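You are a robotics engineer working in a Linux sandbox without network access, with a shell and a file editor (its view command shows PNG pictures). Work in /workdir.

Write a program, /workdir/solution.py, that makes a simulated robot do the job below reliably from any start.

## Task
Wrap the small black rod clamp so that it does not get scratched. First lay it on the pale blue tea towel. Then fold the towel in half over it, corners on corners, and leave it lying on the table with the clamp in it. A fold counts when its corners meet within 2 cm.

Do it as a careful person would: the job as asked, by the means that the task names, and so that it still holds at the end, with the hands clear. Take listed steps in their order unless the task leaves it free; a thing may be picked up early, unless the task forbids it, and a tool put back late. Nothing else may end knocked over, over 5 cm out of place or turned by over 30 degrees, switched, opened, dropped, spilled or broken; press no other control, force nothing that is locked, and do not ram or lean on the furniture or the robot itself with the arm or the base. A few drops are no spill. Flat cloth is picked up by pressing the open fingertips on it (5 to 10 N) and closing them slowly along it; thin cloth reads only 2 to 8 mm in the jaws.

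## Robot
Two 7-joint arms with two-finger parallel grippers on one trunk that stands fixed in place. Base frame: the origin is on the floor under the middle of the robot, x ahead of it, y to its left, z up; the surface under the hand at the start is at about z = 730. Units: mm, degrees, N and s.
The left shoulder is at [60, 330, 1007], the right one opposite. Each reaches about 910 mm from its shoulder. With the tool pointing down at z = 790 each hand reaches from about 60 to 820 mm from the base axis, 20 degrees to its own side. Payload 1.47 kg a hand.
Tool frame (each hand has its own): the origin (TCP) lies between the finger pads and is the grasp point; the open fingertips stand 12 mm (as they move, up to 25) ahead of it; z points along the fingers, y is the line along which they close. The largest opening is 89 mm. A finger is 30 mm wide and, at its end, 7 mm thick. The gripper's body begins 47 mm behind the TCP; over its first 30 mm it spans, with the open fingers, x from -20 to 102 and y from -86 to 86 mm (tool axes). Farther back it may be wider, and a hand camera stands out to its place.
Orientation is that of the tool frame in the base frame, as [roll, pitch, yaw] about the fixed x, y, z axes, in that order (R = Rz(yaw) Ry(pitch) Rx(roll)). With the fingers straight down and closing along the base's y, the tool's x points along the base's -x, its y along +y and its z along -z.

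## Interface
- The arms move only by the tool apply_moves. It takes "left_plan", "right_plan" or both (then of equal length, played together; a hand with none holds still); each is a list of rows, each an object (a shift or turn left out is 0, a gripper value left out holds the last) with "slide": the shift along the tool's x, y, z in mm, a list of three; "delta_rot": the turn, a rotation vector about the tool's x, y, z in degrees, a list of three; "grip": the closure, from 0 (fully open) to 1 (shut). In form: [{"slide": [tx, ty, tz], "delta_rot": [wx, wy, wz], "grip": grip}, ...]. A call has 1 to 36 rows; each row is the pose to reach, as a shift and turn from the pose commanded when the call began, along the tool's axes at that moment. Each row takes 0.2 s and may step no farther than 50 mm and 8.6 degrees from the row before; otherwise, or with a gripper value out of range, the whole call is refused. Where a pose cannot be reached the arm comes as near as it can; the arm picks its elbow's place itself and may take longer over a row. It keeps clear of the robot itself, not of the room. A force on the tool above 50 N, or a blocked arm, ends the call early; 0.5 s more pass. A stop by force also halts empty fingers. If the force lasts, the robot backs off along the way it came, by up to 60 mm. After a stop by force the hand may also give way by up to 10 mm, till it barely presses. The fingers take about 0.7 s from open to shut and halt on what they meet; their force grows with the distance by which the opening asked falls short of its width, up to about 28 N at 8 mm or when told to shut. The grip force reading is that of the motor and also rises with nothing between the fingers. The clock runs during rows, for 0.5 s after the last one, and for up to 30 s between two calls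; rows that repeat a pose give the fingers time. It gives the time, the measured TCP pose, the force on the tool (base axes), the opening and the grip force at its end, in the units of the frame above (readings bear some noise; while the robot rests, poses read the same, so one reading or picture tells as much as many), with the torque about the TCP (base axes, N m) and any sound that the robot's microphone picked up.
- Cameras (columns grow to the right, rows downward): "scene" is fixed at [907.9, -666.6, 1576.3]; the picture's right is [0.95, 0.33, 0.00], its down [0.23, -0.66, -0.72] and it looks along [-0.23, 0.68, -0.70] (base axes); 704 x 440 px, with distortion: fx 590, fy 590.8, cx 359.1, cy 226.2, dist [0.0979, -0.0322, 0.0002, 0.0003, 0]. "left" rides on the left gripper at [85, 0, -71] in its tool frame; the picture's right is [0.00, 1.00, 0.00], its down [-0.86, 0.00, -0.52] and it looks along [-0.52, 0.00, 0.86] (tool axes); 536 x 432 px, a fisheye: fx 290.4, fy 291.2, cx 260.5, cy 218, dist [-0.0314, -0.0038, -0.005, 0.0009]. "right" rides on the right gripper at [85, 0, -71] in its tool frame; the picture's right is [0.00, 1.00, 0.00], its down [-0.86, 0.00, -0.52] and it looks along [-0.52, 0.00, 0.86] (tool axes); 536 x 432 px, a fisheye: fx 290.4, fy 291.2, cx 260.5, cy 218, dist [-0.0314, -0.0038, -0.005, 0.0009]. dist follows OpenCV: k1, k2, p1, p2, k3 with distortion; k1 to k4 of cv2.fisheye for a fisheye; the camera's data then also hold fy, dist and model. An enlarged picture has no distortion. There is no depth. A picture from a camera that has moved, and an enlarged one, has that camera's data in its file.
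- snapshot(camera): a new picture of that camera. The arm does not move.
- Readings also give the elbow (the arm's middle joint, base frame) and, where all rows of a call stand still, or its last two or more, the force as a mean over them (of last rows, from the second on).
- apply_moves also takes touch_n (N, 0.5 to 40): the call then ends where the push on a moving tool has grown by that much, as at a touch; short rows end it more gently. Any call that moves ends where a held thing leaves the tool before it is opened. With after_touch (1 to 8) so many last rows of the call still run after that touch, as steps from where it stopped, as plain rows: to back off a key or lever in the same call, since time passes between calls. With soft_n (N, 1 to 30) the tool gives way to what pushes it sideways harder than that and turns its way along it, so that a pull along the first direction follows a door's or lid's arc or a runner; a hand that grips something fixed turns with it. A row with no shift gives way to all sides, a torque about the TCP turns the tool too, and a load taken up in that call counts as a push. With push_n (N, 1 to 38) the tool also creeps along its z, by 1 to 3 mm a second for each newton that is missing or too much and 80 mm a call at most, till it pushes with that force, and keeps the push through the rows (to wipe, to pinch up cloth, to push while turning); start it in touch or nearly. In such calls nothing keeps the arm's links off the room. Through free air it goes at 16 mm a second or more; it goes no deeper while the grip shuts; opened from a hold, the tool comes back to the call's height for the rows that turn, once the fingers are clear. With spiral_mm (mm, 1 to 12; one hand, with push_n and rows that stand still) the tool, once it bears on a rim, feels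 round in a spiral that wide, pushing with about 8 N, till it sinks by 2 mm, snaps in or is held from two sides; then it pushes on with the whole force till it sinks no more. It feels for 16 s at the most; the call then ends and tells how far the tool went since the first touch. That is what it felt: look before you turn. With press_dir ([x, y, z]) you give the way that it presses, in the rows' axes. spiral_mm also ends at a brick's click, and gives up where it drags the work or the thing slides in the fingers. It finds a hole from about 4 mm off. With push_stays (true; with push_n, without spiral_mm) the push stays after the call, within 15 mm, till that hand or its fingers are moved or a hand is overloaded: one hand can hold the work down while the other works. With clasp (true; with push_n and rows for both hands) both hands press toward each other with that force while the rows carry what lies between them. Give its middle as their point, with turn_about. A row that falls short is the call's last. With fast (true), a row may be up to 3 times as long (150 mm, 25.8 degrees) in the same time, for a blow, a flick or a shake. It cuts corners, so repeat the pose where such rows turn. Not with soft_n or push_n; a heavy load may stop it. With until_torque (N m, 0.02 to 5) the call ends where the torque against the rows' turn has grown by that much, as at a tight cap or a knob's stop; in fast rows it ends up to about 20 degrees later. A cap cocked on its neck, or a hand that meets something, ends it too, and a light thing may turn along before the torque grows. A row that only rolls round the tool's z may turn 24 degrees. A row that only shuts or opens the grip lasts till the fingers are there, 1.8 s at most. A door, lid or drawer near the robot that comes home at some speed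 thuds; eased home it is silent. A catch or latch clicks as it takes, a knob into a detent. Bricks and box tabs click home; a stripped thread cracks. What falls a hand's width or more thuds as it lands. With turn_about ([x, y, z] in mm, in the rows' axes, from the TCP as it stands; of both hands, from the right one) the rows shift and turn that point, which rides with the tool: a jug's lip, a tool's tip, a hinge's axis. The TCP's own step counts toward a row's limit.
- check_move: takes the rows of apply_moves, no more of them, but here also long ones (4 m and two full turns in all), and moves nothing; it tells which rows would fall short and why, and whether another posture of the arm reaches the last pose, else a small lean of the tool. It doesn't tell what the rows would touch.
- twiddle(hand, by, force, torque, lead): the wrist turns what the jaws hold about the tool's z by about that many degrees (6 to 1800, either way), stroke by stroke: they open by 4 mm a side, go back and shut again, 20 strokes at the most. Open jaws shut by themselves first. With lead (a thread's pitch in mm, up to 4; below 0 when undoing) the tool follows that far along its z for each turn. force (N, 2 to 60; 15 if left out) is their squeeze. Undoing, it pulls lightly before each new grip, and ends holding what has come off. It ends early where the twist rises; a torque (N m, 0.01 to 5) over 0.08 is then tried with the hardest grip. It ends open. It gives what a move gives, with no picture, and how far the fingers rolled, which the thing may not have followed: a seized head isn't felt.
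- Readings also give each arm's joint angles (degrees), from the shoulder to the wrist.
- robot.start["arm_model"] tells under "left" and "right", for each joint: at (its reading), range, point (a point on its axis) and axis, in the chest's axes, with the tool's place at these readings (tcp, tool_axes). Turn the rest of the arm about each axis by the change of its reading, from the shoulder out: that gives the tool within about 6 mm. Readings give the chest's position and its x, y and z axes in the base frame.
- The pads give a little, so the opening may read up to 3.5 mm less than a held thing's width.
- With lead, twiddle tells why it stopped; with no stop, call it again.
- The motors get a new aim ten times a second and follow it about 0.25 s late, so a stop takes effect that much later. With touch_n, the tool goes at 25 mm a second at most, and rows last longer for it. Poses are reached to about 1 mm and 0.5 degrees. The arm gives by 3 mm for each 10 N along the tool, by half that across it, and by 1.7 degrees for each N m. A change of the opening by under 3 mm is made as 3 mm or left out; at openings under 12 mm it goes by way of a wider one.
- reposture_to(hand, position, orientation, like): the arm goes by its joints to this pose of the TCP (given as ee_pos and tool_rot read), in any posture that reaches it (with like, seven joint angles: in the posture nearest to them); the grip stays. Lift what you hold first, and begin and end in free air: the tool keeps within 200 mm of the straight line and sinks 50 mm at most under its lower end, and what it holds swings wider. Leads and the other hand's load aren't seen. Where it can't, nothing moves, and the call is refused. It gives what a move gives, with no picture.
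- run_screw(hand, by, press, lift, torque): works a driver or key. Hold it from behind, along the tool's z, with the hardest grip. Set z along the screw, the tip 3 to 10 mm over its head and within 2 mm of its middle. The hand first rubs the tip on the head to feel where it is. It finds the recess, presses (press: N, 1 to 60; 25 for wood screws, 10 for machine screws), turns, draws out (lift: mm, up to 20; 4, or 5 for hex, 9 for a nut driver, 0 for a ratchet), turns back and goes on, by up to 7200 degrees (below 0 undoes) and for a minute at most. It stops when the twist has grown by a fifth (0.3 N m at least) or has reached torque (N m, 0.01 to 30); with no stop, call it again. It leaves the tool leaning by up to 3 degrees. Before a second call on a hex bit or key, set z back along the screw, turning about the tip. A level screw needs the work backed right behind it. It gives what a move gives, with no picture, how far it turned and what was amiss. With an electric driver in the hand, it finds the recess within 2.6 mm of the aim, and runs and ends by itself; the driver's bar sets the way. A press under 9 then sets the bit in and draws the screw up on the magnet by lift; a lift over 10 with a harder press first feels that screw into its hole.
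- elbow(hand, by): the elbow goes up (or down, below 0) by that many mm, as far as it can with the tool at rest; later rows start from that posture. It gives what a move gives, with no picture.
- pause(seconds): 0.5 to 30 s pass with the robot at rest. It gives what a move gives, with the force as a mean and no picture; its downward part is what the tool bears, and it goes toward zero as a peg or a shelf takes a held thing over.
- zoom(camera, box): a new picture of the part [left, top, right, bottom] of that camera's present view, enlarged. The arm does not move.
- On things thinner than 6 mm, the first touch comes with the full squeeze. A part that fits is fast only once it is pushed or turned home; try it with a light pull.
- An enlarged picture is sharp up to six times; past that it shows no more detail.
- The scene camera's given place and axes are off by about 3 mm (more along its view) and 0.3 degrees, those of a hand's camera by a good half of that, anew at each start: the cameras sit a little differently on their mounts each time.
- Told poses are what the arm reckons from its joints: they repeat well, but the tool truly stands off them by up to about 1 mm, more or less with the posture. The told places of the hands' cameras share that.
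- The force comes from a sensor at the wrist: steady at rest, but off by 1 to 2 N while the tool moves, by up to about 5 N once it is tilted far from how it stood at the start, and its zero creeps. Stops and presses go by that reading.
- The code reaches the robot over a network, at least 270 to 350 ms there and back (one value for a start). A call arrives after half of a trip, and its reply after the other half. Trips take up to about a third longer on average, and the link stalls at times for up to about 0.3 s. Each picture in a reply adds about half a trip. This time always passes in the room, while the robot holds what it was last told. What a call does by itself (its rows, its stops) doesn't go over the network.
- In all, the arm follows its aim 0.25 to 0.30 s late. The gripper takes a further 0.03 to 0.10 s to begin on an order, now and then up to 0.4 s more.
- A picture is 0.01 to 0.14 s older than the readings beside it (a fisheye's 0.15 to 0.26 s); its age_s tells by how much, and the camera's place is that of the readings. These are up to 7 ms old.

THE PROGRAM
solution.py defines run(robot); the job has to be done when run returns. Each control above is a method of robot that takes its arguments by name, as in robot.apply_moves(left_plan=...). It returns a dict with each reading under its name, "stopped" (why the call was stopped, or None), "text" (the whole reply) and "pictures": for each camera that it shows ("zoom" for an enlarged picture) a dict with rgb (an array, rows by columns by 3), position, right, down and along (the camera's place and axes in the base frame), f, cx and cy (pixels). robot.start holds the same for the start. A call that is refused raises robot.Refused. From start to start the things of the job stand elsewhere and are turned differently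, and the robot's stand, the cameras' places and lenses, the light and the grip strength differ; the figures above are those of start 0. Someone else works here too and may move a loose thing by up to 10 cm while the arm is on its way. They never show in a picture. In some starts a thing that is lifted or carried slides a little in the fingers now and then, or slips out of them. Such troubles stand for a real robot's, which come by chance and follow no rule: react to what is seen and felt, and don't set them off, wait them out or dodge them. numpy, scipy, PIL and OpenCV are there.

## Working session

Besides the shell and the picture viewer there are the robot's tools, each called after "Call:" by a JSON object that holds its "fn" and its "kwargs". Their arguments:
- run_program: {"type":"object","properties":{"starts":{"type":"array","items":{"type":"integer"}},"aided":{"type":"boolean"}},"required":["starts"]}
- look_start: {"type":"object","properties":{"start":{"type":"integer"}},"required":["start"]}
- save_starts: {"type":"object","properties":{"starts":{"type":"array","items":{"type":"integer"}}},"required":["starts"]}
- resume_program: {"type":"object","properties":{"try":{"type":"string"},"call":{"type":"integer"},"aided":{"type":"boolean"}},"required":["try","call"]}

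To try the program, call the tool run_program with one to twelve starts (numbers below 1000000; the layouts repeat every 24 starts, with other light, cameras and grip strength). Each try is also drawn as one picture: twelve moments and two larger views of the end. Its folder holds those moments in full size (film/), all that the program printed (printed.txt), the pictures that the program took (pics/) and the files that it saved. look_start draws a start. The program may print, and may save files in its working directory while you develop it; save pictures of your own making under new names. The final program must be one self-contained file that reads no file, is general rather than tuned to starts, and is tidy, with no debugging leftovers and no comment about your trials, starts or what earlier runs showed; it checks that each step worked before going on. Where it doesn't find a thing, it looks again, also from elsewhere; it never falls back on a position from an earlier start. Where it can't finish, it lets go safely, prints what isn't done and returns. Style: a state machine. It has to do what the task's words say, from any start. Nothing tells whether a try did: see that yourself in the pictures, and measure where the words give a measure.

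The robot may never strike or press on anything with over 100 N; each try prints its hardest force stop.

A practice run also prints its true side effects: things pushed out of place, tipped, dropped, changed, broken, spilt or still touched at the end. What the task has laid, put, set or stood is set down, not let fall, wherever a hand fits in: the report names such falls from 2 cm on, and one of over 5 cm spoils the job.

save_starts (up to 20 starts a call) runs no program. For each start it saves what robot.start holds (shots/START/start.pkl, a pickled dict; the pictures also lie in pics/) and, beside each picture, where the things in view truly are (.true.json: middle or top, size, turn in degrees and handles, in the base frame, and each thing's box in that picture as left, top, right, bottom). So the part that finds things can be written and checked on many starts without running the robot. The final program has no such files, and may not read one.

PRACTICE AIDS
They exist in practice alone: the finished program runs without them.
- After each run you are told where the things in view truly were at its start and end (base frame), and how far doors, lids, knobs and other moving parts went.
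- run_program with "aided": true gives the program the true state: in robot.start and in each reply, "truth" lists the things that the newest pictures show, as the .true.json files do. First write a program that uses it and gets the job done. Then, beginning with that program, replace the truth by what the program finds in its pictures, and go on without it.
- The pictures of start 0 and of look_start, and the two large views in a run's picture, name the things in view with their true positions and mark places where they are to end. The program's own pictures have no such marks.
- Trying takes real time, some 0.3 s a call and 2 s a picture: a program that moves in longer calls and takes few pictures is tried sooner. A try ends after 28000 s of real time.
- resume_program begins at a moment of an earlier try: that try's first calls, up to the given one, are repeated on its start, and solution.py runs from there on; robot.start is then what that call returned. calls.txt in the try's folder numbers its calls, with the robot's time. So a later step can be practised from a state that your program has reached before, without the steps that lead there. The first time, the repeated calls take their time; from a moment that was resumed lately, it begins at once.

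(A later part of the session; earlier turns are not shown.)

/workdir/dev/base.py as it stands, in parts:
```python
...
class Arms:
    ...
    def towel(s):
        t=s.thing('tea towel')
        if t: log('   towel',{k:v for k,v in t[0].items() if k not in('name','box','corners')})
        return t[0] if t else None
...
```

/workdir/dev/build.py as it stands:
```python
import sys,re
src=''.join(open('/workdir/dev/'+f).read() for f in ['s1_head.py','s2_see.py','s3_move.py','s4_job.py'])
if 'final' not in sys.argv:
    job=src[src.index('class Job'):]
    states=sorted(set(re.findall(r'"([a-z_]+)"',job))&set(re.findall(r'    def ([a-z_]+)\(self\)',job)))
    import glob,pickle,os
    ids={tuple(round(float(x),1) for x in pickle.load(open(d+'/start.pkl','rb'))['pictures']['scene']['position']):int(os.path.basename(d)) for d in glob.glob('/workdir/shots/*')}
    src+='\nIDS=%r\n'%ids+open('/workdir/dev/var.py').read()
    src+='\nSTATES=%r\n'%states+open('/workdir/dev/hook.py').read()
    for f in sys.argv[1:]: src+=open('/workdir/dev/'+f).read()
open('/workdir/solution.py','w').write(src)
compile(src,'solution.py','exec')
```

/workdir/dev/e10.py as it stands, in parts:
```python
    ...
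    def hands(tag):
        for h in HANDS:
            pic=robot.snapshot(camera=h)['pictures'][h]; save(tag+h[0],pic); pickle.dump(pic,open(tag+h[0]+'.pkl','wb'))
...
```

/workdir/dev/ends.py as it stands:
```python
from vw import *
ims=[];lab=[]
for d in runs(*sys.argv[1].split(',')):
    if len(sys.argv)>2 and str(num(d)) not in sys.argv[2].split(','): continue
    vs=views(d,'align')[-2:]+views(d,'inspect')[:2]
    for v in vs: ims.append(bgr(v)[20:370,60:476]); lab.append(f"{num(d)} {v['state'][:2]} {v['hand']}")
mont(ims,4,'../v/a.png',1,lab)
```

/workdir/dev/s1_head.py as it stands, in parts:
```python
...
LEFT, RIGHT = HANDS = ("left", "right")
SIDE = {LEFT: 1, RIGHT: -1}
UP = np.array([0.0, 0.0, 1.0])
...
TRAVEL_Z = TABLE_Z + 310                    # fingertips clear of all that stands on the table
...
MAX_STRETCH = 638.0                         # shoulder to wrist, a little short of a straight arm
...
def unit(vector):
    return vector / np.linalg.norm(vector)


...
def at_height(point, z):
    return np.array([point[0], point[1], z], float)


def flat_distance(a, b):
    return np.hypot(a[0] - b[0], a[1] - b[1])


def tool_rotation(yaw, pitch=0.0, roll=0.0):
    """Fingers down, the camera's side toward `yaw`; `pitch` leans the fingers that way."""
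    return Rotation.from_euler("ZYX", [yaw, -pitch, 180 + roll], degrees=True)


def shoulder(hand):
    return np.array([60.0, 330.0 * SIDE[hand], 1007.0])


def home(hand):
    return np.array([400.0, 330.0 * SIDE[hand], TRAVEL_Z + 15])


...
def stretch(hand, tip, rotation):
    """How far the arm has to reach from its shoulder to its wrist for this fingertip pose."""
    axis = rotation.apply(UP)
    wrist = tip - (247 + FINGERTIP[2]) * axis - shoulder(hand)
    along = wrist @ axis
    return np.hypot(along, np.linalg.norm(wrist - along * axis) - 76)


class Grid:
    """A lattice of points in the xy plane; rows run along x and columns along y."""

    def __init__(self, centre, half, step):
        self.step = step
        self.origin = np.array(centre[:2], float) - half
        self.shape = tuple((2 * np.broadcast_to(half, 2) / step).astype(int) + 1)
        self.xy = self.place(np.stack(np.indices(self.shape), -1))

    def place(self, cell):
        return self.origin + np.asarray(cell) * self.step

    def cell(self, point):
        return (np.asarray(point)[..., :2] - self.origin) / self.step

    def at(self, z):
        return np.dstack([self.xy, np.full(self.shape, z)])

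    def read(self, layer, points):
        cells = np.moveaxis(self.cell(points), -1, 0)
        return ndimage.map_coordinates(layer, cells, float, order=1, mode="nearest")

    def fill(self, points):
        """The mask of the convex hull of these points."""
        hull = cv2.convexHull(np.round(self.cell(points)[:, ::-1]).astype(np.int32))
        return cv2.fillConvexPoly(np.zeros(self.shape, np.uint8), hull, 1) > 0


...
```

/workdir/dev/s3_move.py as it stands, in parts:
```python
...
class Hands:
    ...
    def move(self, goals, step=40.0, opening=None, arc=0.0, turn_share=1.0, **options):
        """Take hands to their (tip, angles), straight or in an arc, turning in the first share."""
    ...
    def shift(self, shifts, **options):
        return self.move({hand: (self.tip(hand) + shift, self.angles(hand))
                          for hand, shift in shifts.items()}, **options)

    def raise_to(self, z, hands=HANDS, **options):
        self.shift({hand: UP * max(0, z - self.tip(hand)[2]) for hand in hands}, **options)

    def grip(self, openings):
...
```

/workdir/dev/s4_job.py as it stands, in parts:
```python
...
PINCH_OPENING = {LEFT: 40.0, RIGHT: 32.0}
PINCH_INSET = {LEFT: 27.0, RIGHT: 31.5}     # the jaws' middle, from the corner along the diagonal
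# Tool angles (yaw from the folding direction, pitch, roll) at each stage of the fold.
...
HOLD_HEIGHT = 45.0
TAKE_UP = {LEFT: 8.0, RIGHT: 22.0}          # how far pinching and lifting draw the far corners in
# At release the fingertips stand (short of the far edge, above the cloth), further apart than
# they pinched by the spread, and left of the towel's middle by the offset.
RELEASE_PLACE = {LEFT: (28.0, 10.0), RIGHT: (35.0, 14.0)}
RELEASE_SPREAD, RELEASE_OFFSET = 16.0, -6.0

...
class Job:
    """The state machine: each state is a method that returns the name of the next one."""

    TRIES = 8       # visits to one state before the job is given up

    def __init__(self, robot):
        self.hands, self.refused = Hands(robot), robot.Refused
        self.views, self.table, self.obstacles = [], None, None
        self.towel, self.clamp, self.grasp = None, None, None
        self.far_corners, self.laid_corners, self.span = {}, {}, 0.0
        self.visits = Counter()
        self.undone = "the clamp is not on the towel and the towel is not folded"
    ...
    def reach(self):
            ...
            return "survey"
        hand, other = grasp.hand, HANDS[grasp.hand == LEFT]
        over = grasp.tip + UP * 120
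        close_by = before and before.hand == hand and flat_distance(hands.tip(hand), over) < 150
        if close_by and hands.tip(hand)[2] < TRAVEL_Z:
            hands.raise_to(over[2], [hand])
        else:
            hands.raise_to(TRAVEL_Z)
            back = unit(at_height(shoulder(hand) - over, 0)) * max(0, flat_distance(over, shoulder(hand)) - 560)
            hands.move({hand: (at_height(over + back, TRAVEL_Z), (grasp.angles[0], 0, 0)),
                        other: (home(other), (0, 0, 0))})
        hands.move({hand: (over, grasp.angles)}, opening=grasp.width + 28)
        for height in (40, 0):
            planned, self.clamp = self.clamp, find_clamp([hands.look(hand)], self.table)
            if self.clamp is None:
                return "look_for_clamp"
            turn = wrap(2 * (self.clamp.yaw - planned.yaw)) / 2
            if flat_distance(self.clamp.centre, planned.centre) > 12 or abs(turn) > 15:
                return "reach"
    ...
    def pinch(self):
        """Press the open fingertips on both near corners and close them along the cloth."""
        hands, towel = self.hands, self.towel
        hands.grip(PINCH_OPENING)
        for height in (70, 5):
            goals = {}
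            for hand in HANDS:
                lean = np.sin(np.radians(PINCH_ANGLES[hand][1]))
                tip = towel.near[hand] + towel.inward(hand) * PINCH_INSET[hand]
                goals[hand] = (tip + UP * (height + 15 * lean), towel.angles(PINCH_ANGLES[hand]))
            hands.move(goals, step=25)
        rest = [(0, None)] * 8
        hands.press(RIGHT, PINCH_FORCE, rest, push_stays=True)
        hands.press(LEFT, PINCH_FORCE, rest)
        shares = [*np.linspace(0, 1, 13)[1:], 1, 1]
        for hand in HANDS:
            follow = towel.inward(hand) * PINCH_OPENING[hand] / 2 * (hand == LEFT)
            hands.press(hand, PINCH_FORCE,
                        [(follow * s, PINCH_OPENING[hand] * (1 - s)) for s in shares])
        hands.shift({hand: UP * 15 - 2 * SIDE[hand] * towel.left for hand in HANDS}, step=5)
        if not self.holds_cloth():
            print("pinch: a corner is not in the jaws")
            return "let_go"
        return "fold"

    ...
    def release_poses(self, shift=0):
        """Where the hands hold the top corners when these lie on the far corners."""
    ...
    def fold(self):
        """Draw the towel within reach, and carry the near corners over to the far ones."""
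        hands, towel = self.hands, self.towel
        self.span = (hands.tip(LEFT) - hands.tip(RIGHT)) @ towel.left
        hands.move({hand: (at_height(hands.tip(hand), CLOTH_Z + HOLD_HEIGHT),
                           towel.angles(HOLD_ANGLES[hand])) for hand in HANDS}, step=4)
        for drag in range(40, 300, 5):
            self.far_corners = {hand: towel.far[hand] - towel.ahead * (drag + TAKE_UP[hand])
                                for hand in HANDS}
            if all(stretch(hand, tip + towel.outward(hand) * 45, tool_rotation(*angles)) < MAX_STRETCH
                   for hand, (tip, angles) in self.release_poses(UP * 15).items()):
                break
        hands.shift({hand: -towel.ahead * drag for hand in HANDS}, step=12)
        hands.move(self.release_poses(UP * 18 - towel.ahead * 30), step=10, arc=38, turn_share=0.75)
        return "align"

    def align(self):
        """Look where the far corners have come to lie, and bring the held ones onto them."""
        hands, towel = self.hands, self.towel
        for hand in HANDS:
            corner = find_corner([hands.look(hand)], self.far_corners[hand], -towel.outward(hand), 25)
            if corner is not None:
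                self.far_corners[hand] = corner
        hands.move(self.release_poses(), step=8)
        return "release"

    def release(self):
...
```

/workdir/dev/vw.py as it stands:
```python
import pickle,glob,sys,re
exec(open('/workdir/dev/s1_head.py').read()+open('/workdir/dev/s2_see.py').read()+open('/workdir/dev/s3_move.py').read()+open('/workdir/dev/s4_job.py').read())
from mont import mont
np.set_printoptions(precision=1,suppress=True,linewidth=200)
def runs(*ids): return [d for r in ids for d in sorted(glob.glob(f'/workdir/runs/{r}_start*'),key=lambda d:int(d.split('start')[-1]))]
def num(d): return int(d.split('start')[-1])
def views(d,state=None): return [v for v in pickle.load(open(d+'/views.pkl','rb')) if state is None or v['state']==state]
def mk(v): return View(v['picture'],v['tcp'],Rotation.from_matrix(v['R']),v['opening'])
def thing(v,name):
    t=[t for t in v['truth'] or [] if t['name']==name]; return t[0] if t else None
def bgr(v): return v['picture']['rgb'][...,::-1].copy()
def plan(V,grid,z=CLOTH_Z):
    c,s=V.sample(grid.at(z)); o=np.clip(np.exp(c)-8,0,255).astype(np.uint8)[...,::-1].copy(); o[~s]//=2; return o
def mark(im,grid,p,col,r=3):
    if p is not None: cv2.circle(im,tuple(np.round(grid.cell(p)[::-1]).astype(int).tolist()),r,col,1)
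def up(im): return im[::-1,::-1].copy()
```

Call:
{"fn": "run_program", "kwargs": {"starts": [0,2,3,6,8,20,21], "aided": true}}

```text
start 0: the program ran to its end; ended at 107 s after 71 calls; force stops 0; side effects: none; picture: runs/030_start0/film.png
truly, at the start (base frame, mm): rod clamp middle [397.0, -37.0, 742.0], turned -14.0 degrees; tea towel middle [599.0, -51.0, 731.0], its own corners [[728.0, 129.0, 731.0], [430.0, 79.0, 731.0], [475.0, -222.0, 731.0], [773.0, -171.0, 731.0]], 100% lying open; tea table top top [715.0, 300.0, 730.0], turned -90.0 degrees; mug middle [443.0, 330.0, 777.0], turned -140.0 degrees; mug middle [623.0, 400.0, 777.0], turned -100.0 degrees; flask cup middle [900.0, 400.0, 962.0], turned -90.0 degrees; vacuum flask middle [900.0, 400.0, 856.0], turned -90.0 degrees; mug middle [473.0, 500.0, 777.0], turned 180.0 degrees
truly, at the end (base frame, mm): rod clamp middle [662.0, -32.0, 743.0], turned -81.0 degrees; tea towel middle [599.0, -51.0, 731.0], its own corners [[728.0, 129.0, 731.0], [430.0, 79.0, 731.0], [475.0, -222.0, 731.0], [773.0, -171.0, 731.0]], 100% lying open; tea table top top [715.0, 300.0, 730.0], turned -90.0 degrees
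truly, parts that move: kettle switch turns from 0 (shut) to 14 (open) degrees: 0 at the start, 0 to 0 on the way, 0 at the end; kettle lid turns from 0 (shut) to 82 (open) degrees: -0 at the start, -0 to -0 on the way, -0 at the end
PINCH_INSET[RIGHT]=29
check_clamp: a pose was out of reach
survey: a pose was out of reach
survey: a pose was out of reach
survey: a pose was out of reach
survey: a pose was out of reach
survey: a pose was out of reach
survey: a pose was out of reach
survey: a pose was out of reach
Not done: the clamp is not on the towel and the towel is not folded.

start 2: the program ran to its end; ended at 222 s after 134 calls; force stops 0; side effects: none; picture: runs/030_start2/film.png
truly, at the start (base frame, mm): rod clamp middle [347.0, 319.0, 742.0], turned 28.0 degrees; tea towel middle [549.0, -51.0, 731.0], its own corners [[678.0, 129.0, 731.0], [380.0, 79.0, 731.0], [425.0, -222.0, 731.0], [723.0, -171.0, 731.0]], 100% lying open; tea table top top [665.0, 300.0, 730.0], turned -90.0 degrees; mug middle [470.0, 369.0, 777.0], turned -140.0 degrees; mug middle [650.0, 439.0, 777.0], turned -100.0 degrees; mug middle [500.0, 539.0, 777.0], turned 180.0 degrees
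truly, at the end (base frame, mm): tea towel middle [565.0, -51.0, 735.0], its own corners [[617.0, 102.0, 731.0], [613.0, 103.0, 732.0], [658.0, -180.0, 731.0], [641.0, -192.0, 731.0]], 53% lying open; tea table top top [665.0, 300.0, 730.0], turned -90.0 degrees; mug middle [470.0, 369.0, 777.0], turned -140.0 degrees; mug middle [650.0, 439.0, 777.0], turned -100.0 degrees; flask cup middle [850.0, 400.0, 962.0], turned -90.0 degrees; vacuum flask middle [850.0, 400.0, 856.0], turned -90.0 degrees
truly, parts that move: kettle lid turns from 0 (shut) to 82 (open) degrees: -0 at the start, -0 to -0 on the way, -0 at the end; kettle switch turns from 0 (shut) to 14 (open) degrees: 0 at the start, 0 to 0 on the way, 0 at the end
PINCH_INSET[RIGHT]=29
check_clamp: a pose was out of reach
survey: a pose was out of reach
aim 0,0,0|0,1,0|1,2,0|2,-1,0 w [2.4, 2.0] fold 8,-15,0|-9,-9,0 align 1,1,0|-4,-8,0 held -30,20,14|-1,1,23 T 4 release -28,-20,25|12,9,2 smooth -4,2,1|19,9,0 The clamp is wrapped.

start 3: the program ran to its end; ended at 126 s after 82 calls; force stops 0; side effects: none; picture: runs/030_start3/film.png
truly, at the start (base frame, mm): rod clamp middle [763.0, 228.0, 742.0], turned 135.0 degrees; tea towel middle [649.0, -1.0, 731.0], its own corners [[778.0, 179.0, 731.0], [480.0, 129.0, 731.0], [525.0, -172.0, 731.0], [823.0, -121.0, 731.0]], 100% lying open; tea table top top [765.0, 350.0, 730.0], turned -90.0 degrees; mug middle [506.0, 380.0, 777.0], turned -140.0 degrees; mug middle [686.0, 450.0, 777.0], turned -100.0 degrees; mug middle [536.0, 550.0, 777.0], turned 180.0 degrees
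truly, at the end (base frame, mm): rod clamp middle [712.0, 16.0, 743.0], turned 100.0 degrees; tea towel middle [649.0, -1.0, 731.0], its own corners [[778.0, 179.0, 731.0], [480.0, 129.0, 731.0], [525.0, -172.0, 731.0], [823.0, -121.0, 731.0]], 100% lying open; tea table top top [765.0, 350.0, 730.0], turned -90.0 degrees
truly, parts that move: kettle lid turns from 0 (shut) to 82 (open) degrees: -0 at the start, -0 to -0 on the way, -0 at the end; kettle switch turns from 0 (shut) to 14 (open) degrees: 0 at the start, 0 to 0 on the way, 0 at the end
PINCH_INSET[RIGHT]=27
lay_down: the clamp slipped out
check_clamp: a pose was out of reach
survey: a pose was out of reach
survey: a pose was out of reach
survey: a pose was out of reach
survey: a pose was out of reach
survey: a pose was out of reach
survey: a pose was out of reach
survey: a pose was out of reach
Not done: the clamp is not on the towel and the towel is not folded.

start 6: the program ran to its end; ended at 234 s after 141 calls; force stops 0; side effects: none; picture: runs/030_start6/film.png
truly, at the start (base frame, mm): rod clamp middle [436.0, 205.0, 742.0], turned 155.0 degrees; tea towel middle [549.0, -1.0, 731.0], its own corners [[678.0, 179.0, 731.0], [380.0, 129.0, 731.0], [425.0, -172.0, 731.0], [723.0, -121.0, 731.0]], 100% lying open; tea table top top [665.0, 350.0, 730.0], turned -90.0 degrees; mug middle [569.0, 380.0, 777.0], turned -140.0 degrees; mug middle [599.0, 550.0, 777.0], turned 180.0 degrees; mug middle [749.0, 450.0, 777.0], turned -100.0 degrees; flask cup middle [850.0, 450.0, 962.0], turned -90.0 degrees; vacuum flask middle [850.0, 450.0, 856.0], turned -90.0 degrees
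truly, at the end (base frame, mm): tea towel middle [557.0, 0.0, 736.0], its own corners [[612.0, 153.0, 731.0], [611.0, 151.0, 733.0], [632.0, -140.0, 733.0], [635.0, -143.0, 731.0]], 49% lying open; tea table top top [665.0, 350.0, 730.0], turned -90.0 degrees; mug middle [569.0, 380.0, 777.0], turned -140.0 degrees; mug middle [749.0, 450.0, 777.0], turned -100.0 degrees; flask cup middle [850.0, 450.0, 962.0], turned -90.0 degrees; vacuum flask middle [850.0, 450.0, 856.0], turned -90.0 degrees
truly, parts that move: kettle lid turns from 0 (shut) to 82 (open) degrees: -0 at the start, -0 to -0 on the way, -0 at the end; kettle switch turns from 0 (shut) to 14 (open) degrees: 0 at the start, 0 to 0 on the way, 0 at the end; water cooler cold paddle turns from 0 (shut) to 22 (open) degrees: -0 at the start, -0 to -0 on the way, -0 at the end
PINCH_INSET[RIGHT]=34; RELEASE_SPREAD=20
lay_down: the clamp slipped out
lay_down: the clamp slipped out
lay_down: the clamp slipped out
lay_down: the clamp slipped out
aim 1,1,0|-1,0,0|1,1,0|2,-1,0 w [2.8, 1.7] fold 3,-10,0|-8,-6,0 align -1,0,0|0,0,0 held -33,17,15|-1,0,27 T 2 release -25,-24,25|-3,4,6 smooth -1,-2,2|-2,3,2 The clamp is wrapped.

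start 8: the program ran to its end; ended at 113 s after 71 calls; force stops 0; side effects: none; picture: runs/030_start8/film.png
truly, at the start (base frame, mm): rod clamp middle [372.0, 387.0, 742.0], turned -91.0 degrees; tea towel middle [599.0, -1.0, 731.0], its own corners [[728.0, 179.0, 731.0], [430.0, 129.0, 731.0], [475.0, -172.0, 731.0], [773.0, -121.0, 731.0]], 100% lying open; tea table top top [715.0, 350.0, 730.0], turned -90.0 degrees; mug middle [520.0, 421.0, 777.0], turned -140.0 degrees; mug middle [700.0, 491.0, 777.0], turned -100.0 degrees; mug middle [550.0, 591.0, 777.0], turned 180.0 degrees; flask cup middle [900.0, 450.0, 962.0], turned -90.0 degrees; vacuum flask middle [900.0, 450.0, 856.0], turned -90.0 degrees
truly, at the end (base frame, mm): rod clamp middle [663.0, 20.0, 743.0], turned -80.0 degrees; tea towel middle [599.0, -1.0, 731.0], its own corners [[728.0, 179.0, 731.0], [430.0, 129.0, 731.0], [475.0, -172.0, 731.0], [773.0, -121.0, 731.0]], 100% lying open; tea table top top [715.0, 350.0, 730.0], turned -90.0 degrees
truly, parts that move: kettle switch turns from 0 (shut) to 14 (open) degrees: 0 at the start, 0 to 0 on the way, 0 at the end; kettle lid turns from 0 (shut) to 82 (open) degrees: -0 at the start, -0 to -0 on the way, -0 at the end
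check_clamp: a pose was out of reach
survey: a pose was out of reach
survey: a pose was out of reach
survey: a pose was out of reach
survey: a pose was out of reach
survey: a pose was out of reach
survey: a pose was out of reach
survey: a pose was out of reach
Not done: the clamp is not on the towel and the towel is not folded.

start 20: the program ran to its end; ended at 106 s after 71 calls; force stops 0; side effects: none; picture: runs/030_start20/film.png
truly, at the start (base frame, mm): rod clamp middle [308.0, 137.0, 742.0], turned 114.0 degrees; tea towel middle [549.0, -101.0, 731.0], its own corners [[678.0, 79.0, 731.0], [380.0, 29.0, 731.0], [425.0, -272.0, 731.0], [723.0, -221.0, 731.0]], 100% lying open; tea table top top [665.0, 250.0, 730.0], turned -90.0 degrees; mug middle [470.0, 250.0, 777.0], turned -140.0 degrees; mug middle [650.0, 320.0, 777.0], turned -100.0 degrees; mug middle [500.0, 421.0, 777.0], turned 180.0 degrees; flask cup middle [850.0, 350.0, 962.0], turned -90.0 degrees; vacuum flask middle [850.0, 350.0, 856.0], turned -90.0 degrees
truly, at the end (base frame, mm): rod clamp middle [613.0, -86.0, 743.0], turned 100.0 degrees; tea towel middle [549.0, -101.0, 731.0], its own corners [[678.0, 79.0, 731.0], [380.0, 29.0, 731.0], [425.0, -272.0, 731.0], [723.0, -221.0, 731.0]], 100% lying open; tea table top top [665.0, 250.0, 730.0], turned -90.0 degrees; mug middle [470.0, 250.0, 777.0], turned -140.0 degrees
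truly, parts that move: kettle lid turns from 0 (shut) to 82 (open) degrees: -0 at the start, -0 to -0 on the way, -0 at the end; kettle switch turns from 0 (shut) to 14 (open) degrees: 0 at the start, 0 to 0 on the way, 0 at the end
check_clamp: a pose was out of reach
survey: a pose was out of reach
survey: a pose was out of reach
survey: a pose was out of reach
survey: a pose was out of reach
survey: a pose was out of reach
survey: a pose was out of reach
survey: a pose was out of reach
Not done: the clamp is not on the towel and the towel is not folded.

start 21: the program ran to its end; ended at 216 s after 126 calls; force stops 0; side effects: none; picture: runs/030_start21/film.png
truly, at the start (base frame, mm): rod clamp middle [680.0, 387.0, 742.0], turned 13.0 degrees; tea towel middle [549.0, -51.0, 731.0], its own corners [[678.0, 129.0, 731.0], [380.0, 79.0, 731.0], [425.0, -222.0, 731.0], [723.0, -171.0, 731.0]], 100% lying open; tea table top top [665.0, 300.0, 730.0], turned -90.0 degrees; mug middle [500.0, 589.0, 777.0], turned 180.0 degrees; mug middle [470.0, 418.0, 777.0], turned -140.0 degrees; mug middle [650.0, 489.0, 777.0], turned -100.0 degrees; kettle switch middle [674.0, 682.0, 768.0], turned to 0.0 degrees (shut 0.0, open 14.0)
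truly, at the end (base frame, mm): tea towel middle [567.0, -50.0, 735.0], its own corners [[616.0, 103.0, 731.0], [615.0, 102.0, 733.0], [658.0, -181.0, 731.0], [646.0, -188.0, 731.0]], 52% lying open; tea table top top [665.0, 300.0, 730.0], turned -90.0 degrees; mug middle [470.0, 418.0, 777.0], turned -140.0 degrees; flask cup middle [850.0, 400.0, 962.0], turned -90.0 degrees; vacuum flask middle [850.0, 400.0, 856.0], turned -90.0 degrees
truly, parts that move: kettle switch turns from 0 (shut) to 14 (open) degrees: 0 at the start, 0 to 0 on the way, 0 at the end; kettle lid turns from 0 (shut) to 82 (open) degrees: -0 at the start, -0 to -0 on the way, -0 at the end
check_clamp: a pose was out of reach
survey: a pose was out of reach
aim 0,0,0|1,1,0|5,4,0|-1,2,0 w [2.4, 1.9] fold -1,-12,0|-4,-7,0 align 1,0,0|2,0,0 held -36,17,14|-4,4,27 T 4 release -29,-25,26|6,7,7 smooth -1,-1,2|13,5,0 The clamp is wrapped.
```

```bash
cd /workdir; sed -n '/STATE check_clamp/,$p' runs/030_start0/log.txt | grep -v right | head -14 | cut -c1-150; echo; sed -n '/STATE reach/,/STATE check_clamp/p' runs/030_start6/log.txt | grep -A6 -E 'STATE lay|grasp' | grep -v -E 'right|^--|STATE|clamp Cl' | cut -c1-200 | grep -E 'grasp|stopped|w (2[0-9]|[45][089]|0)\.' | head -50
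```

```text
STATE check_clamp
  play 7 {} t 69.0 None
       left [659.3 -31.9 917.2] [-80,0,0] err 122.8 F [-0.1, -0.3, -0.3] w 42.3 0.1 [25,65,29,23,-26,94,-44] st 649
STATE let_go
  play 1 {} t 70.3 None
       left [659.4 -31.8 917.2] [-80,0,0] err 0.1 F [0.0, -0.1, 0.1] w 67.3 0.1 [25,65,29,23,-26,94,-44] st 649
  play 1 {} t 71.3 None
  play 1 {} t 72.5 None
       left [659.4 -31.8 917.2] [-80,0,0] err 0.0 F [0.0, -0.3, -0.1] w 67.3 0.2 [25,65,29,23,-26,94,-44] st 649
STATE survey
  play 4 {} t 73.7 None
       left [659.1 -30.7 922.3] [-80,0,0] err 117.7 F [0.1, -0.2, -0.1] w 88.7 0.1 [25,64,28,24,-24,94,-44] st 649
STATE let_go
  play 1 {} t 74.8 None

  grasp left [436.5 204.5 736. ] [-25.5   0.    0. ] 24.0 -80.46127042672104
       left [436.5 204.5 735.7] [-25,0,0] err 0.1 F [0.1, 0.0, 0.1] w 24.1 27.8 [-2,12,19,144,-9,25,0] st 319
  play 4 {} t 54.1 stopped in row 4 (left hand): the held thing left the tool; the commanded pose is now the measured one
       left [436.3 203.9 769.4] [-25,0,0] err 0.7 F [0.2, 0.1, -0.2] w 0.0 20.5 [-3,5,21,144,-4,30,-4] st 321
       left [435.9 203.9 849.9] [-25,0,0] err 0.4 F [-0.2, -0.3, -0.4] w 0.0 21.6 [-3,-7,21,141,3,46,-9] st 339
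  grasp left [438.2 203.  736. ] [-21.9   0.    0. ] 24.0 -80.46127042672104
       left [438.2 202.3 736.4] [-22,0,0] err 0.2 F [0.2, -0.2, 0.0] w 24.1 27.9 [-2,12,19,144,-9,26,3] st 324
       left [437.6 202.6 769.7] [-22,0,0] err 1.0 F [0.0, 0.1, -0.6] w 24.1 28.1 [-3,6,21,144,-4,31,0] st 325
  play 15 {} t 71.9 stopped in row 6 (left hand): the held thing left the tool; the commanded pose is now the measured one
       left [505.3 135.7 770.3] [-22,0,0] err 161.1 F [0.1, -0.3, -0.1] w 0.0 22.8 [4,20,20,125,-11,37,10] st 410
  grasp left [463.8 159.4 736. ] [-11.5   0.    0. ] 24.0 -80.46127042672104
       left [464.  159.5 736.4] [-12,0,0] err 0.1 F [-0.1, 0.0, -0.1] w 24.1 28.0 [4,17,18,135,-11,29,19] st 363
       left [463.8 159.7 770.6] [-12,0,0] err 0.3 F [-0.2, 0.0, -0.7] w 24.1 28.3 [3,12,20,135,-7,34,17] st 364
  play 15 {} t 90.1 stopped in row 8 (left hand): the held thing left the tool; the commanded pose is now the measured one
       left [552.8  69.1 770. ] [-31,0,0] err 80.2 F [-0.3, -0.2, -0.2] w 0.0 23.0 [8,31,21,107,-15,45,7] st 483
  grasp left [532.7  91.7 736. ] [-17.9   0.    0. ] 24.0 -80.46127042672104
       left [532.2  91.7 735.8] [-17,0,0] err 0.4 F [0.0, -0.1, 0.0] w 24.1 28.0 [10,31,18,114,-15,38,19] st 454
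  play 4 {} t 106.4 stopped in row 4 (left hand): the held thing left the tool; the commanded pose is now the measured one
       left [532.7  91.3 769.8] [-18,0,0] err 0.6 F [-0.1, 0.1, -0.1] w 0.0 21.5 [9,26,19,114,-13,41,18] st 455
       left [532.8  91.4 850.4] [-18,0,0] err 0.4 F [-0.1, 0.0, -0.2] w 0.0 21.2 [8,18,21,111,-8,52,15] st 467
  grasp left [532.1  91.5 736. ] [-13.8   0.    0. ] 24.0 -80.46127042672104
       left [532.   91.5 735.4] [-14,0,0] err 0.3 F [-0.1, -0.1, 0.0] w 24.1 27.8 [11,30,16,115,-13,37,22] st 452
       left [533.   90.9 769.6] [-13,0,0] err 1.2 F [0.0, 0.0, -0.8] w 24.1 28.2 [10,26,18,114,-11,41,21] st 454
       left [611.4  15.2 770.1] [-80,0,0] err 0.8 F [0.0, 0.0, -0.3] w 24.1 28.0 [10,47,28,83,-24,56,-37] st 561
  play 10 {'touch_n': 4} t 129.0 stopped in row 10 (left hand): the force on the tool changed by as much as was asked; the commanded pose now lies on the row's line, as far along as the tool got
       left [612.2  15.2 735.7] [-80,0,0] err 3.7 F [0.2, -0.2, 0.5] w 24.1 28.0 [10,50,26,83,-25,53,-37] st 560
```

```bash
cd /workdir/dev && python3 - <<'EOF'
s=open('s1_head.py').read()
s=s.replace('''class Grid:''','''def within_reach(hand, tip, angles):
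    """This point, drawn in level toward the shoulder as far as the arm needs it."""
    inward = 10 * unit(at_height(shoulder(hand) - tip, 0))
    for _ in range(40):
        if stretch(hand, tip, tool_rotation(*angles)) < MAX_STRETCH:
            break
        tip = tip + inward
    return tip


class Grid:''')
open('s1_head.py','w').write(s)
s=open('s3_move.py').read()
s=s.replace('''        self.shift({hand: UP * max(0, z - self.tip(hand)[2]) for hand in hands}, **options)
''','''        goals = {}
        for hand in hands:
            tip, angles = self.tip(hand), self.angles(hand)
            goals[hand] = (within_reach(hand, at_height(tip, max(z, tip[2])), angles), angles)
        self.move(goals, **options)
''')
open('s3_move.py','w').write(s)
s=open('s4_job.py').read()
s=s.replace('''            back = unit(at_height(shoulder(hand) - over, 0)) * max(0, flat_distance(over, shoulder(hand)) - 560)
            hands.move({hand: (at_height(over + back, TRAVEL_Z), (grasp.angles[0], 0, 0)),
                        other: (home(other), (0, 0, 0))})''','''            high = within_reach(hand, at_height(over, TRAVEL_Z), grasp.angles)
            hands.move({hand: (high, grasp.angles), other: (home(other), (0, 0, 0))})''')
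s=s.replace('''        hands.move(self.release_poses(), step=8)
''','''        hands.move(self.release_poses(), step=8)
        hands.shift({hand: 5 * SIDE[hand] * towel.left for hand in HANDS}, step=0.3, touch_n=EDGE_TENSION)
''')
s=s.replace('RELEASE_PLACE = {LEFT: (28.0, 10.0), RIGHT: (35.0, 14.0)}\nRELEASE_SPREAD, RELEASE_OFFSET = 16.0, -6.0','RELEASE_PLACE = {LEFT: (28.0, 10.0), RIGHT: (41.0, 14.0)}\nRELEASE_SPREAD, RELEASE_OFFSET = 13.0, -9.0\nEDGE_TENSION = 3.0')
s=s.replace('PINCH_INSET = {LEFT: 27.0, RIGHT: 31.5}','PINCH_INSET = {LEFT: 27.0, RIGHT: 30.0}')
s=s.replace('TRIES = 8 ','TRIES = 12')
s=s.replace('TAKE_UP = {LEFT: 8.0, RIGHT: 22.0}','TAKE_UP = {LEFT: 6.0, RIGHT: 26.0}')
s=s.replace('''towel.far[hand] - towel.ahead * (drag + TAKE_UP[hand])
''','''towel.far[hand] - towel.ahead * (drag + TAKE_UP[hand]) - 7 * towel.left
''')
open('s4_job.py','w').write(s)
EOF
cat > var.py <<'EOF'
VAR={0:'PINCH_INSET[RIGHT]=28',3:'PINCH_INSET[RIGHT]=26',7:'PINCH_INSET[RIGHT]=33',9:'EDGE_TENSION=6'}
EOF
python3 build.py
```

```text
(no output)
```

Call:
{"fn": "run_program", "kwargs": {"starts": [0,3,7,8,9,20], "aided": true}}

```text
start 0: the program ran to its end; ended at 171 s after 96 calls; force stops 0; side effects: none; picture: runs/031_start0/film.png
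truly, at the start (base frame, mm): rod clamp middle [397.0, -37.0, 742.0], turned -14.0 degrees; tea towel middle [599.0, -51.0, 731.0], its own corners [[728.0, 129.0, 731.0], [430.0, 79.0, 731.0], [475.0, -222.0, 731.0], [773.0, -171.0, 731.0]], 100% lying open; tea table top top [715.0, 300.0, 730.0], turned -90.0 degrees; mug middle [443.0, 330.0, 777.0], turned -140.0 degrees; mug middle [623.0, 400.0, 777.0], turned -100.0 degrees; flask cup middle [900.0, 400.0, 962.0], turned -90.0 degrees; vacuum flask middle [900.0, 400.0, 856.0], turned -90.0 degrees; mug middle [473.0, 500.0, 777.0], turned 180.0 degrees
truly, at the end (base frame, mm): tea towel middle [570.0, -56.0, 736.0], its own corners [[615.0, 100.0, 731.0], [615.0, 98.0, 733.0], [659.0, -187.0, 732.0], [660.0, -185.0, 731.0]], 51% lying open; tea table top top [715.0, 300.0, 730.0], turned -90.0 degrees; mug middle [443.0, 330.0, 777.0], turned -140.0 degrees; mug middle [623.0, 400.0, 777.0], turned -100.0 degrees
truly, parts that move: kettle switch turns from 0 (shut) to 14 (open) degrees: 0 at the start, 0 to 0 on the way, 0 at the end; kettle lid turns from 0 (shut) to 82 (open) degrees: -0 at the start, -0 to -0 on the way, -0 at the end
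PINCH_INSET[RIGHT]=28
aim 0,1,0|-1,0,0|0,3,0|1,2,0 w [2.3, 2.0] fold -5,2,0|2,3,0 align 1,2,0|10,7,0 held -50,9,15|-1,0,21 T 4 release -27,-29,23|-3,0,5 smooth 0,-2,2|-1,-2,1 The clamp is wrapped.

start 3: the program ran to its end; ended at 291 s after 157 calls; force stops 0; side effects: none; picture: runs/031_start3/film.png
truly, at the start (base frame, mm): rod clamp middle [763.0, 228.0, 742.0], turned 135.0 degrees; tea towel middle [649.0, -1.0, 731.0], its own corners [[778.0, 179.0, 731.0], [480.0, 129.0, 731.0], [525.0, -172.0, 731.0], [823.0, -121.0, 731.0]], 100% lying open; tea table top top [765.0, 350.0, 730.0], turned -90.0 degrees; mug middle [506.0, 380.0, 777.0], turned -140.0 degrees; mug middle [686.0, 450.0, 777.0], turned -100.0 degrees; mug middle [536.0, 550.0, 777.0], turned 180.0 degrees
truly, at the end (base frame, mm): tea towel middle [586.0, -23.0, 736.0], its own corners [[643.0, 132.0, 731.0], [640.0, 127.0, 733.0], [657.0, -162.0, 733.0], [671.0, -161.0, 731.0]], 51% lying open; tea table top top [765.0, 350.0, 730.0], turned -90.0 degrees; mug middle [506.0, 380.0, 777.0], turned -140.0 degrees; mug middle [686.0, 450.0, 777.0], turned -100.0 degrees
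truly, parts that move: kettle lid turns from 0 (shut) to 82 (open) degrees: -0 at the start, -0 to -0 on the way, -0 at the end; kettle switch turns from 0 (shut) to 14 (open) degrees: 0 at the start, 0 to 0 on the way, 0 at the end
PINCH_INSET[RIGHT]=26
aim 0,0,0|0,0,0|-5,0,0|1,0,0 w [2.4, 1.5] fold: stopped in row 6 (right hand): the held thing left the tool; the commanded pose is now the measured one
aim -1,1,0|1,1,0|-1,-1,0|0,-1,0 w [2.9, 2.0] fold 19,-11,0|6,-7,0 align 0,0,0|15,-2,0 held -52,21,13|-11,11,20 T 1 release -30,-26,23|-17,2,2 smooth -4,-4,2|-14,1,2 The clamp is wrapped.

start 7: the program ran to its end; ended at 182 s after 96 calls; force stops 0; side effects: none; picture: runs/031_start7/film.png
truly, at the start (base frame, mm): rod clamp middle [550.0, 234.0, 742.0], turned -143.0 degrees; tea towel middle [649.0, -1.0, 731.0], its own corners [[778.0, 179.0, 731.0], [480.0, 129.0, 731.0], [525.0, -172.0, 731.0], [823.0, -121.0, 731.0]], 100% lying open; tea table top top [765.0, 350.0, 730.0], turned -90.0 degrees; mug middle [640.0, 380.0, 777.0], turned -140.0 degrees
truly, at the end (base frame, mm): tea towel middle [563.0, -15.0, 736.0], its own corners [[620.0, 138.0, 731.0], [619.0, 138.0, 733.0], [622.0, -158.0, 737.0], [647.0, -155.0, 731.0]], 50% lying open; tea table top top [765.0, 350.0, 730.0], turned -90.0 degrees; mug middle [640.0, 380.0, 777.0], turned -140.0 degrees
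truly, parts that move: kettle lid turns from 0 (shut) to 82 (open) degrees: -0 at the start, -0 to -0 on the way, -0 at the end; kettle switch turns from 0 (shut) to 14 (open) degrees: 0 at the start, 0 to 0 on the way, 0 at the end
PINCH_INSET[RIGHT]=33
aim 1,0,0|-1,1,0|3,1,0|3,0,0 w [2.4, 2.0] fold 1,-3,0|-2,1,0 align -1,-2,0|4,-1,0 held -42,18,14|-6,7,31 T 3 release -27,-25,24|-26,4,14 smooth -1,0,2|-25,1,6 The clamp is wrapped.

start 8: the program ran to its end; ended at 180 s after 96 calls; force stops 0; side effects: none; picture: runs/031_start8/film.png
truly, at the start (base frame, mm): rod clamp middle [372.0, 387.0, 742.0], turned -91.0 degrees; tea towel middle [599.0, -1.0, 731.0], its own corners [[728.0, 179.0, 731.0], [430.0, 129.0, 731.0], [475.0, -172.0, 731.0], [773.0, -121.0, 731.0]], 100% lying open; tea table top top [715.0, 350.0, 730.0], turned -90.0 degrees; mug middle [520.0, 421.0, 777.0], turned -140.0 degrees; mug middle [700.0, 491.0, 777.0], turned -100.0 degrees; mug middle [550.0, 591.0, 777.0], turned 180.0 degrees; flask cup middle [900.0, 450.0, 962.0], turned -90.0 degrees; vacuum flask middle [900.0, 450.0, 856.0], turned -90.0 degrees
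truly, at the end (base frame, mm): tea towel middle [564.0, -7.0, 736.0], its own corners [[609.0, 151.0, 731.0], [608.0, 143.0, 733.0], [654.0, -137.0, 732.0], [657.0, -134.0, 731.0]], 51% lying open; tea table top top [715.0, 350.0, 730.0], turned -90.0 degrees; mug middle [520.0, 421.0, 777.0], turned -140.0 degrees; mug middle [700.0, 491.0, 777.0], turned -100.0 degrees
truly, parts that move: kettle switch turns from 0 (shut) to 14 (open) degrees: 0 at the start, 0 to 0 on the way, 0 at the end; kettle lid turns from 0 (shut) to 82 (open) degrees: -0 at the start, -0 to -0 on the way, -0 at the end
aim 0,1,0|-1,1,0|1,0,0|2,2,0 w [2.2, 1.9] fold -5,6,0|2,4,0 align 3,2,0|12,9,0 held -52,6,14|-1,1,21 T 3 release -27,-31,23|-4,-1,2 smooth -2,-8,2|-3,-2,1 The clamp is wrapped.

start 9: the program ran to its end; ended at 174 s after 96 calls; force stops 0; side effects: none; picture: runs/031_start9/film.png
truly, at the start (base frame, mm): rod clamp middle [477.0, 218.0, 742.0], turned -4.0 degrees; tea towel middle [599.0, -1.0, 731.0], its own corners [[728.0, 179.0, 731.0], [430.0, 129.0, 731.0], [475.0, -172.0, 731.0], [773.0, -121.0, 731.0]], 100% lying open; tea table top top [715.0, 350.0, 730.0], turned -90.0 degrees; mug middle [553.0, 380.0, 777.0], turned -140.0 degrees
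truly, at the end (base frame, mm): tea towel middle [579.0, -10.0, 736.0], its own corners [[632.0, 143.0, 731.0], [630.0, 141.0, 733.0], [660.0, -146.0, 733.0], [664.0, -145.0, 731.0]], 51% lying open; tea table top top [715.0, 350.0, 730.0], turned -90.0 degrees; mug middle [553.0, 380.0, 777.0], turned -140.0 degrees; mug middle [733.0, 450.0, 777.0], turned -100.0 degrees
truly, parts that move: kettle switch turns from 0 (shut) to 14 (open) degrees: 0 at the start, 0 to 0 on the way, 0 at the end; kettle lid turns from 0 (shut) to 82 (open) degrees: -0 at the start, -0 to -0 on the way, -0 at the end
EDGE_TENSION=6
aim 0,-1,0|-1,1,0|-3,0,0|-4,0,0 w [2.5, 2.2] fold 10,-6,0|4,-5,0 align 1,2,0|12,0,0 held -51,13,15|-1,1,23 T 5 release -31,-26,25|-9,1,4 smooth -2,-2,2|-4,0,2 The clamp is wrapped.

start 20: the program ran to its end; ended at 183 s after 104 calls; force stops 0; side effects: none; picture: runs/031_start20/film.png
truly, at the start (base frame, mm): rod clamp middle [308.0, 137.0, 742.0], turned 114.0 degrees; tea towel middle [549.0, -101.0, 731.0], its own corners [[678.0, 79.0, 731.0], [380.0, 29.0, 731.0], [425.0, -272.0, 731.0], [723.0, -221.0, 731.0]], 100% lying open; tea table top top [665.0, 250.0, 730.0], turned -90.0 degrees; mug middle [470.0, 250.0, 777.0], turned -140.0 degrees; mug middle [650.0, 320.0, 777.0], turned -100.0 degrees; mug middle [500.0, 421.0, 777.0], turned 180.0 degrees; flask cup middle [850.0, 350.0, 962.0], turned -90.0 degrees; vacuum flask middle [850.0, 350.0, 856.0], turned -90.0 degrees
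truly, at the end (base frame, mm): tea towel middle [574.0, -103.0, 736.0], its own corners [[620.0, 56.0, 731.0], [621.0, 42.0, 738.0], [661.0, -239.0, 732.0], [658.0, -237.0, 731.0]], 51% lying open; tea table top top [665.0, 250.0, 730.0], turned -90.0 degrees; mug middle [470.0, 250.0, 777.0], turned -140.0 degrees; mug middle [650.0, 320.0, 777.0], turned -100.0 degrees; flask cup middle [850.0, 350.0, 962.0], turned -90.0 degrees; mug middle [500.0, 421.0, 777.0], turned 180.0 degrees; vacuum flask middle [850.0, 350.0, 856.0], turned -90.0 degrees
truly, parts that move: kettle lid turns from 0 (shut) to 82 (open) degrees: -0 at the start, -0 to -0 on the way, -0 at the end; kettle switch turns from 0 (shut) to 14 (open) degrees: 0 at the start, 0 to 0 on the way, 0 at the end
aim 1,0,0|1,0,0|2,0,0|2,-2,0 w [2.8, 2.8] fold -1,0,0|2,2,0 align 1,-1,0|5,4,0 held -45,9,14|-3,1,25 T 4 release -25,-34,26|-4,-1,9 smooth -1,-14,7|3,-2,1 The clamp is wrapped.
```

```bash
cd /workdir; sed -n '/STATE pinch/,/STATE survey/p' runs/031_start3/log.txt | tail -32 | head -24 | cut -c1-170; cd dev; python3 ends.py 031 3,7,20
```

```text
  play 8 {} t 268.1 None
       left [617.3 100.2 745.1] [-35,0,0] err 1.3 F [-1.0, -0.6, -0.2] w 35.6 0.0 [7,41,19,95,-17,47,-2] st 525
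       right [ 631.1 -144.7  744.5] [-35,0,0] err 0.5 F [-0.6, -0.1, -0.8] w 0.0 22.7 [32,41,-16,95,15,47,44] st 525
  play 5 {} t 270.2 None
       left [626.  112.3 733.9] [-35,0,0] err 0.4 F [-0.8, -0.3, 0.5] w 35.6 0.0 [6,43,18,93,-17,46,-4] st 530
       right [ 644.4 -153.6  734.3] [-35,0,0] err 0.7 F [-1.0, -0.1, -0.2] w 0.0 22.2 [30,43,-16,92,15,46,43] st 534
  play 5 {'push_n': 5} t 272.1 None
       left [627.  112.  733.2] [-35,0,0] err 1.2 F [-1.9, -0.2, 5.0] w 35.6 0.2 [6,43,18,93,-17,46,-4] st 531
  play 5 {'push_n': 5} t 274.0 None
       left [623.4 106.4 734. ] [-35,0,0] err 2.1 F [-0.4, 0.4, 5.6] w 18.0 0.3 [7,43,18,94,-18,46,-3] st 529
  play 6 {} t 276.2 None
       left [621.5 105.5 789.7] [-35,0,0] err 4.8 F [-1.3, -0.4, -0.3] w 18.0 0.0 [6,37,20,93,-15,52,-4] st 531
       right [ 643.9 -153.8  794. ] [-35,0,0] err 0.6 F [-0.9, -0.1, -0.9] w 0.0 22.9 [31,38,-18,91,13,53,44] st 537
TRUE smooth [[643.0, 132.0, 731.0], [640.0, 127.0, 733.0], [657.0, -162.0, 733.0], [671.0, -161.0, 731.0]] {'name': 'rod clamp', 'centre': [573.0, -17.0, 743.0], 'size': 
STATE inspect
  play 7 {} t 279.1 None
       left [613.5 131.4 821.3] [10,0,0] err 0.4 F [-0.9, -0.5, 0.1] w 88.9 0.0 [10,30,12,97,-7,54,34] st 520
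       right [ 626.7 -167.9  820.8] [10,0,0] err 0.3 F [-0.4, -0.5, -0.9] w 88.9 0.0 [25,31,-11,96,7,54,1] st 520
  play 5 {} t 282.6 None
       left [499.9 110.5 929.9] [0,15,0] err 0.5 F [-1.0, -0.5, -0.4] w 88.9 0.1 [13,-5,16,128,-9,43,35] st 394
       right [ 500.2 -150.4  930. ] [0,15,0] err 0.5 F [-1.0, -0.3, -0.6] w 88.9 0.0 [36,-8,-11,132,-12,42,32] st 376
  play 3 {} t 286.3 None
       left [589.1 109.5 930.5] [0,25,0] err 1.2 F [-1.0, -0.4, 0.2] w 88.9 0.0 [12,6,14,121,-22,32,42] st 423
       right [ 589.7 -149.2  930. ] [0,25,0] err 0.7 F [-1.4, -0.5, -0.5] w 88.9 0.0 [33,3,-12,125,-17,30,34] st 408
```

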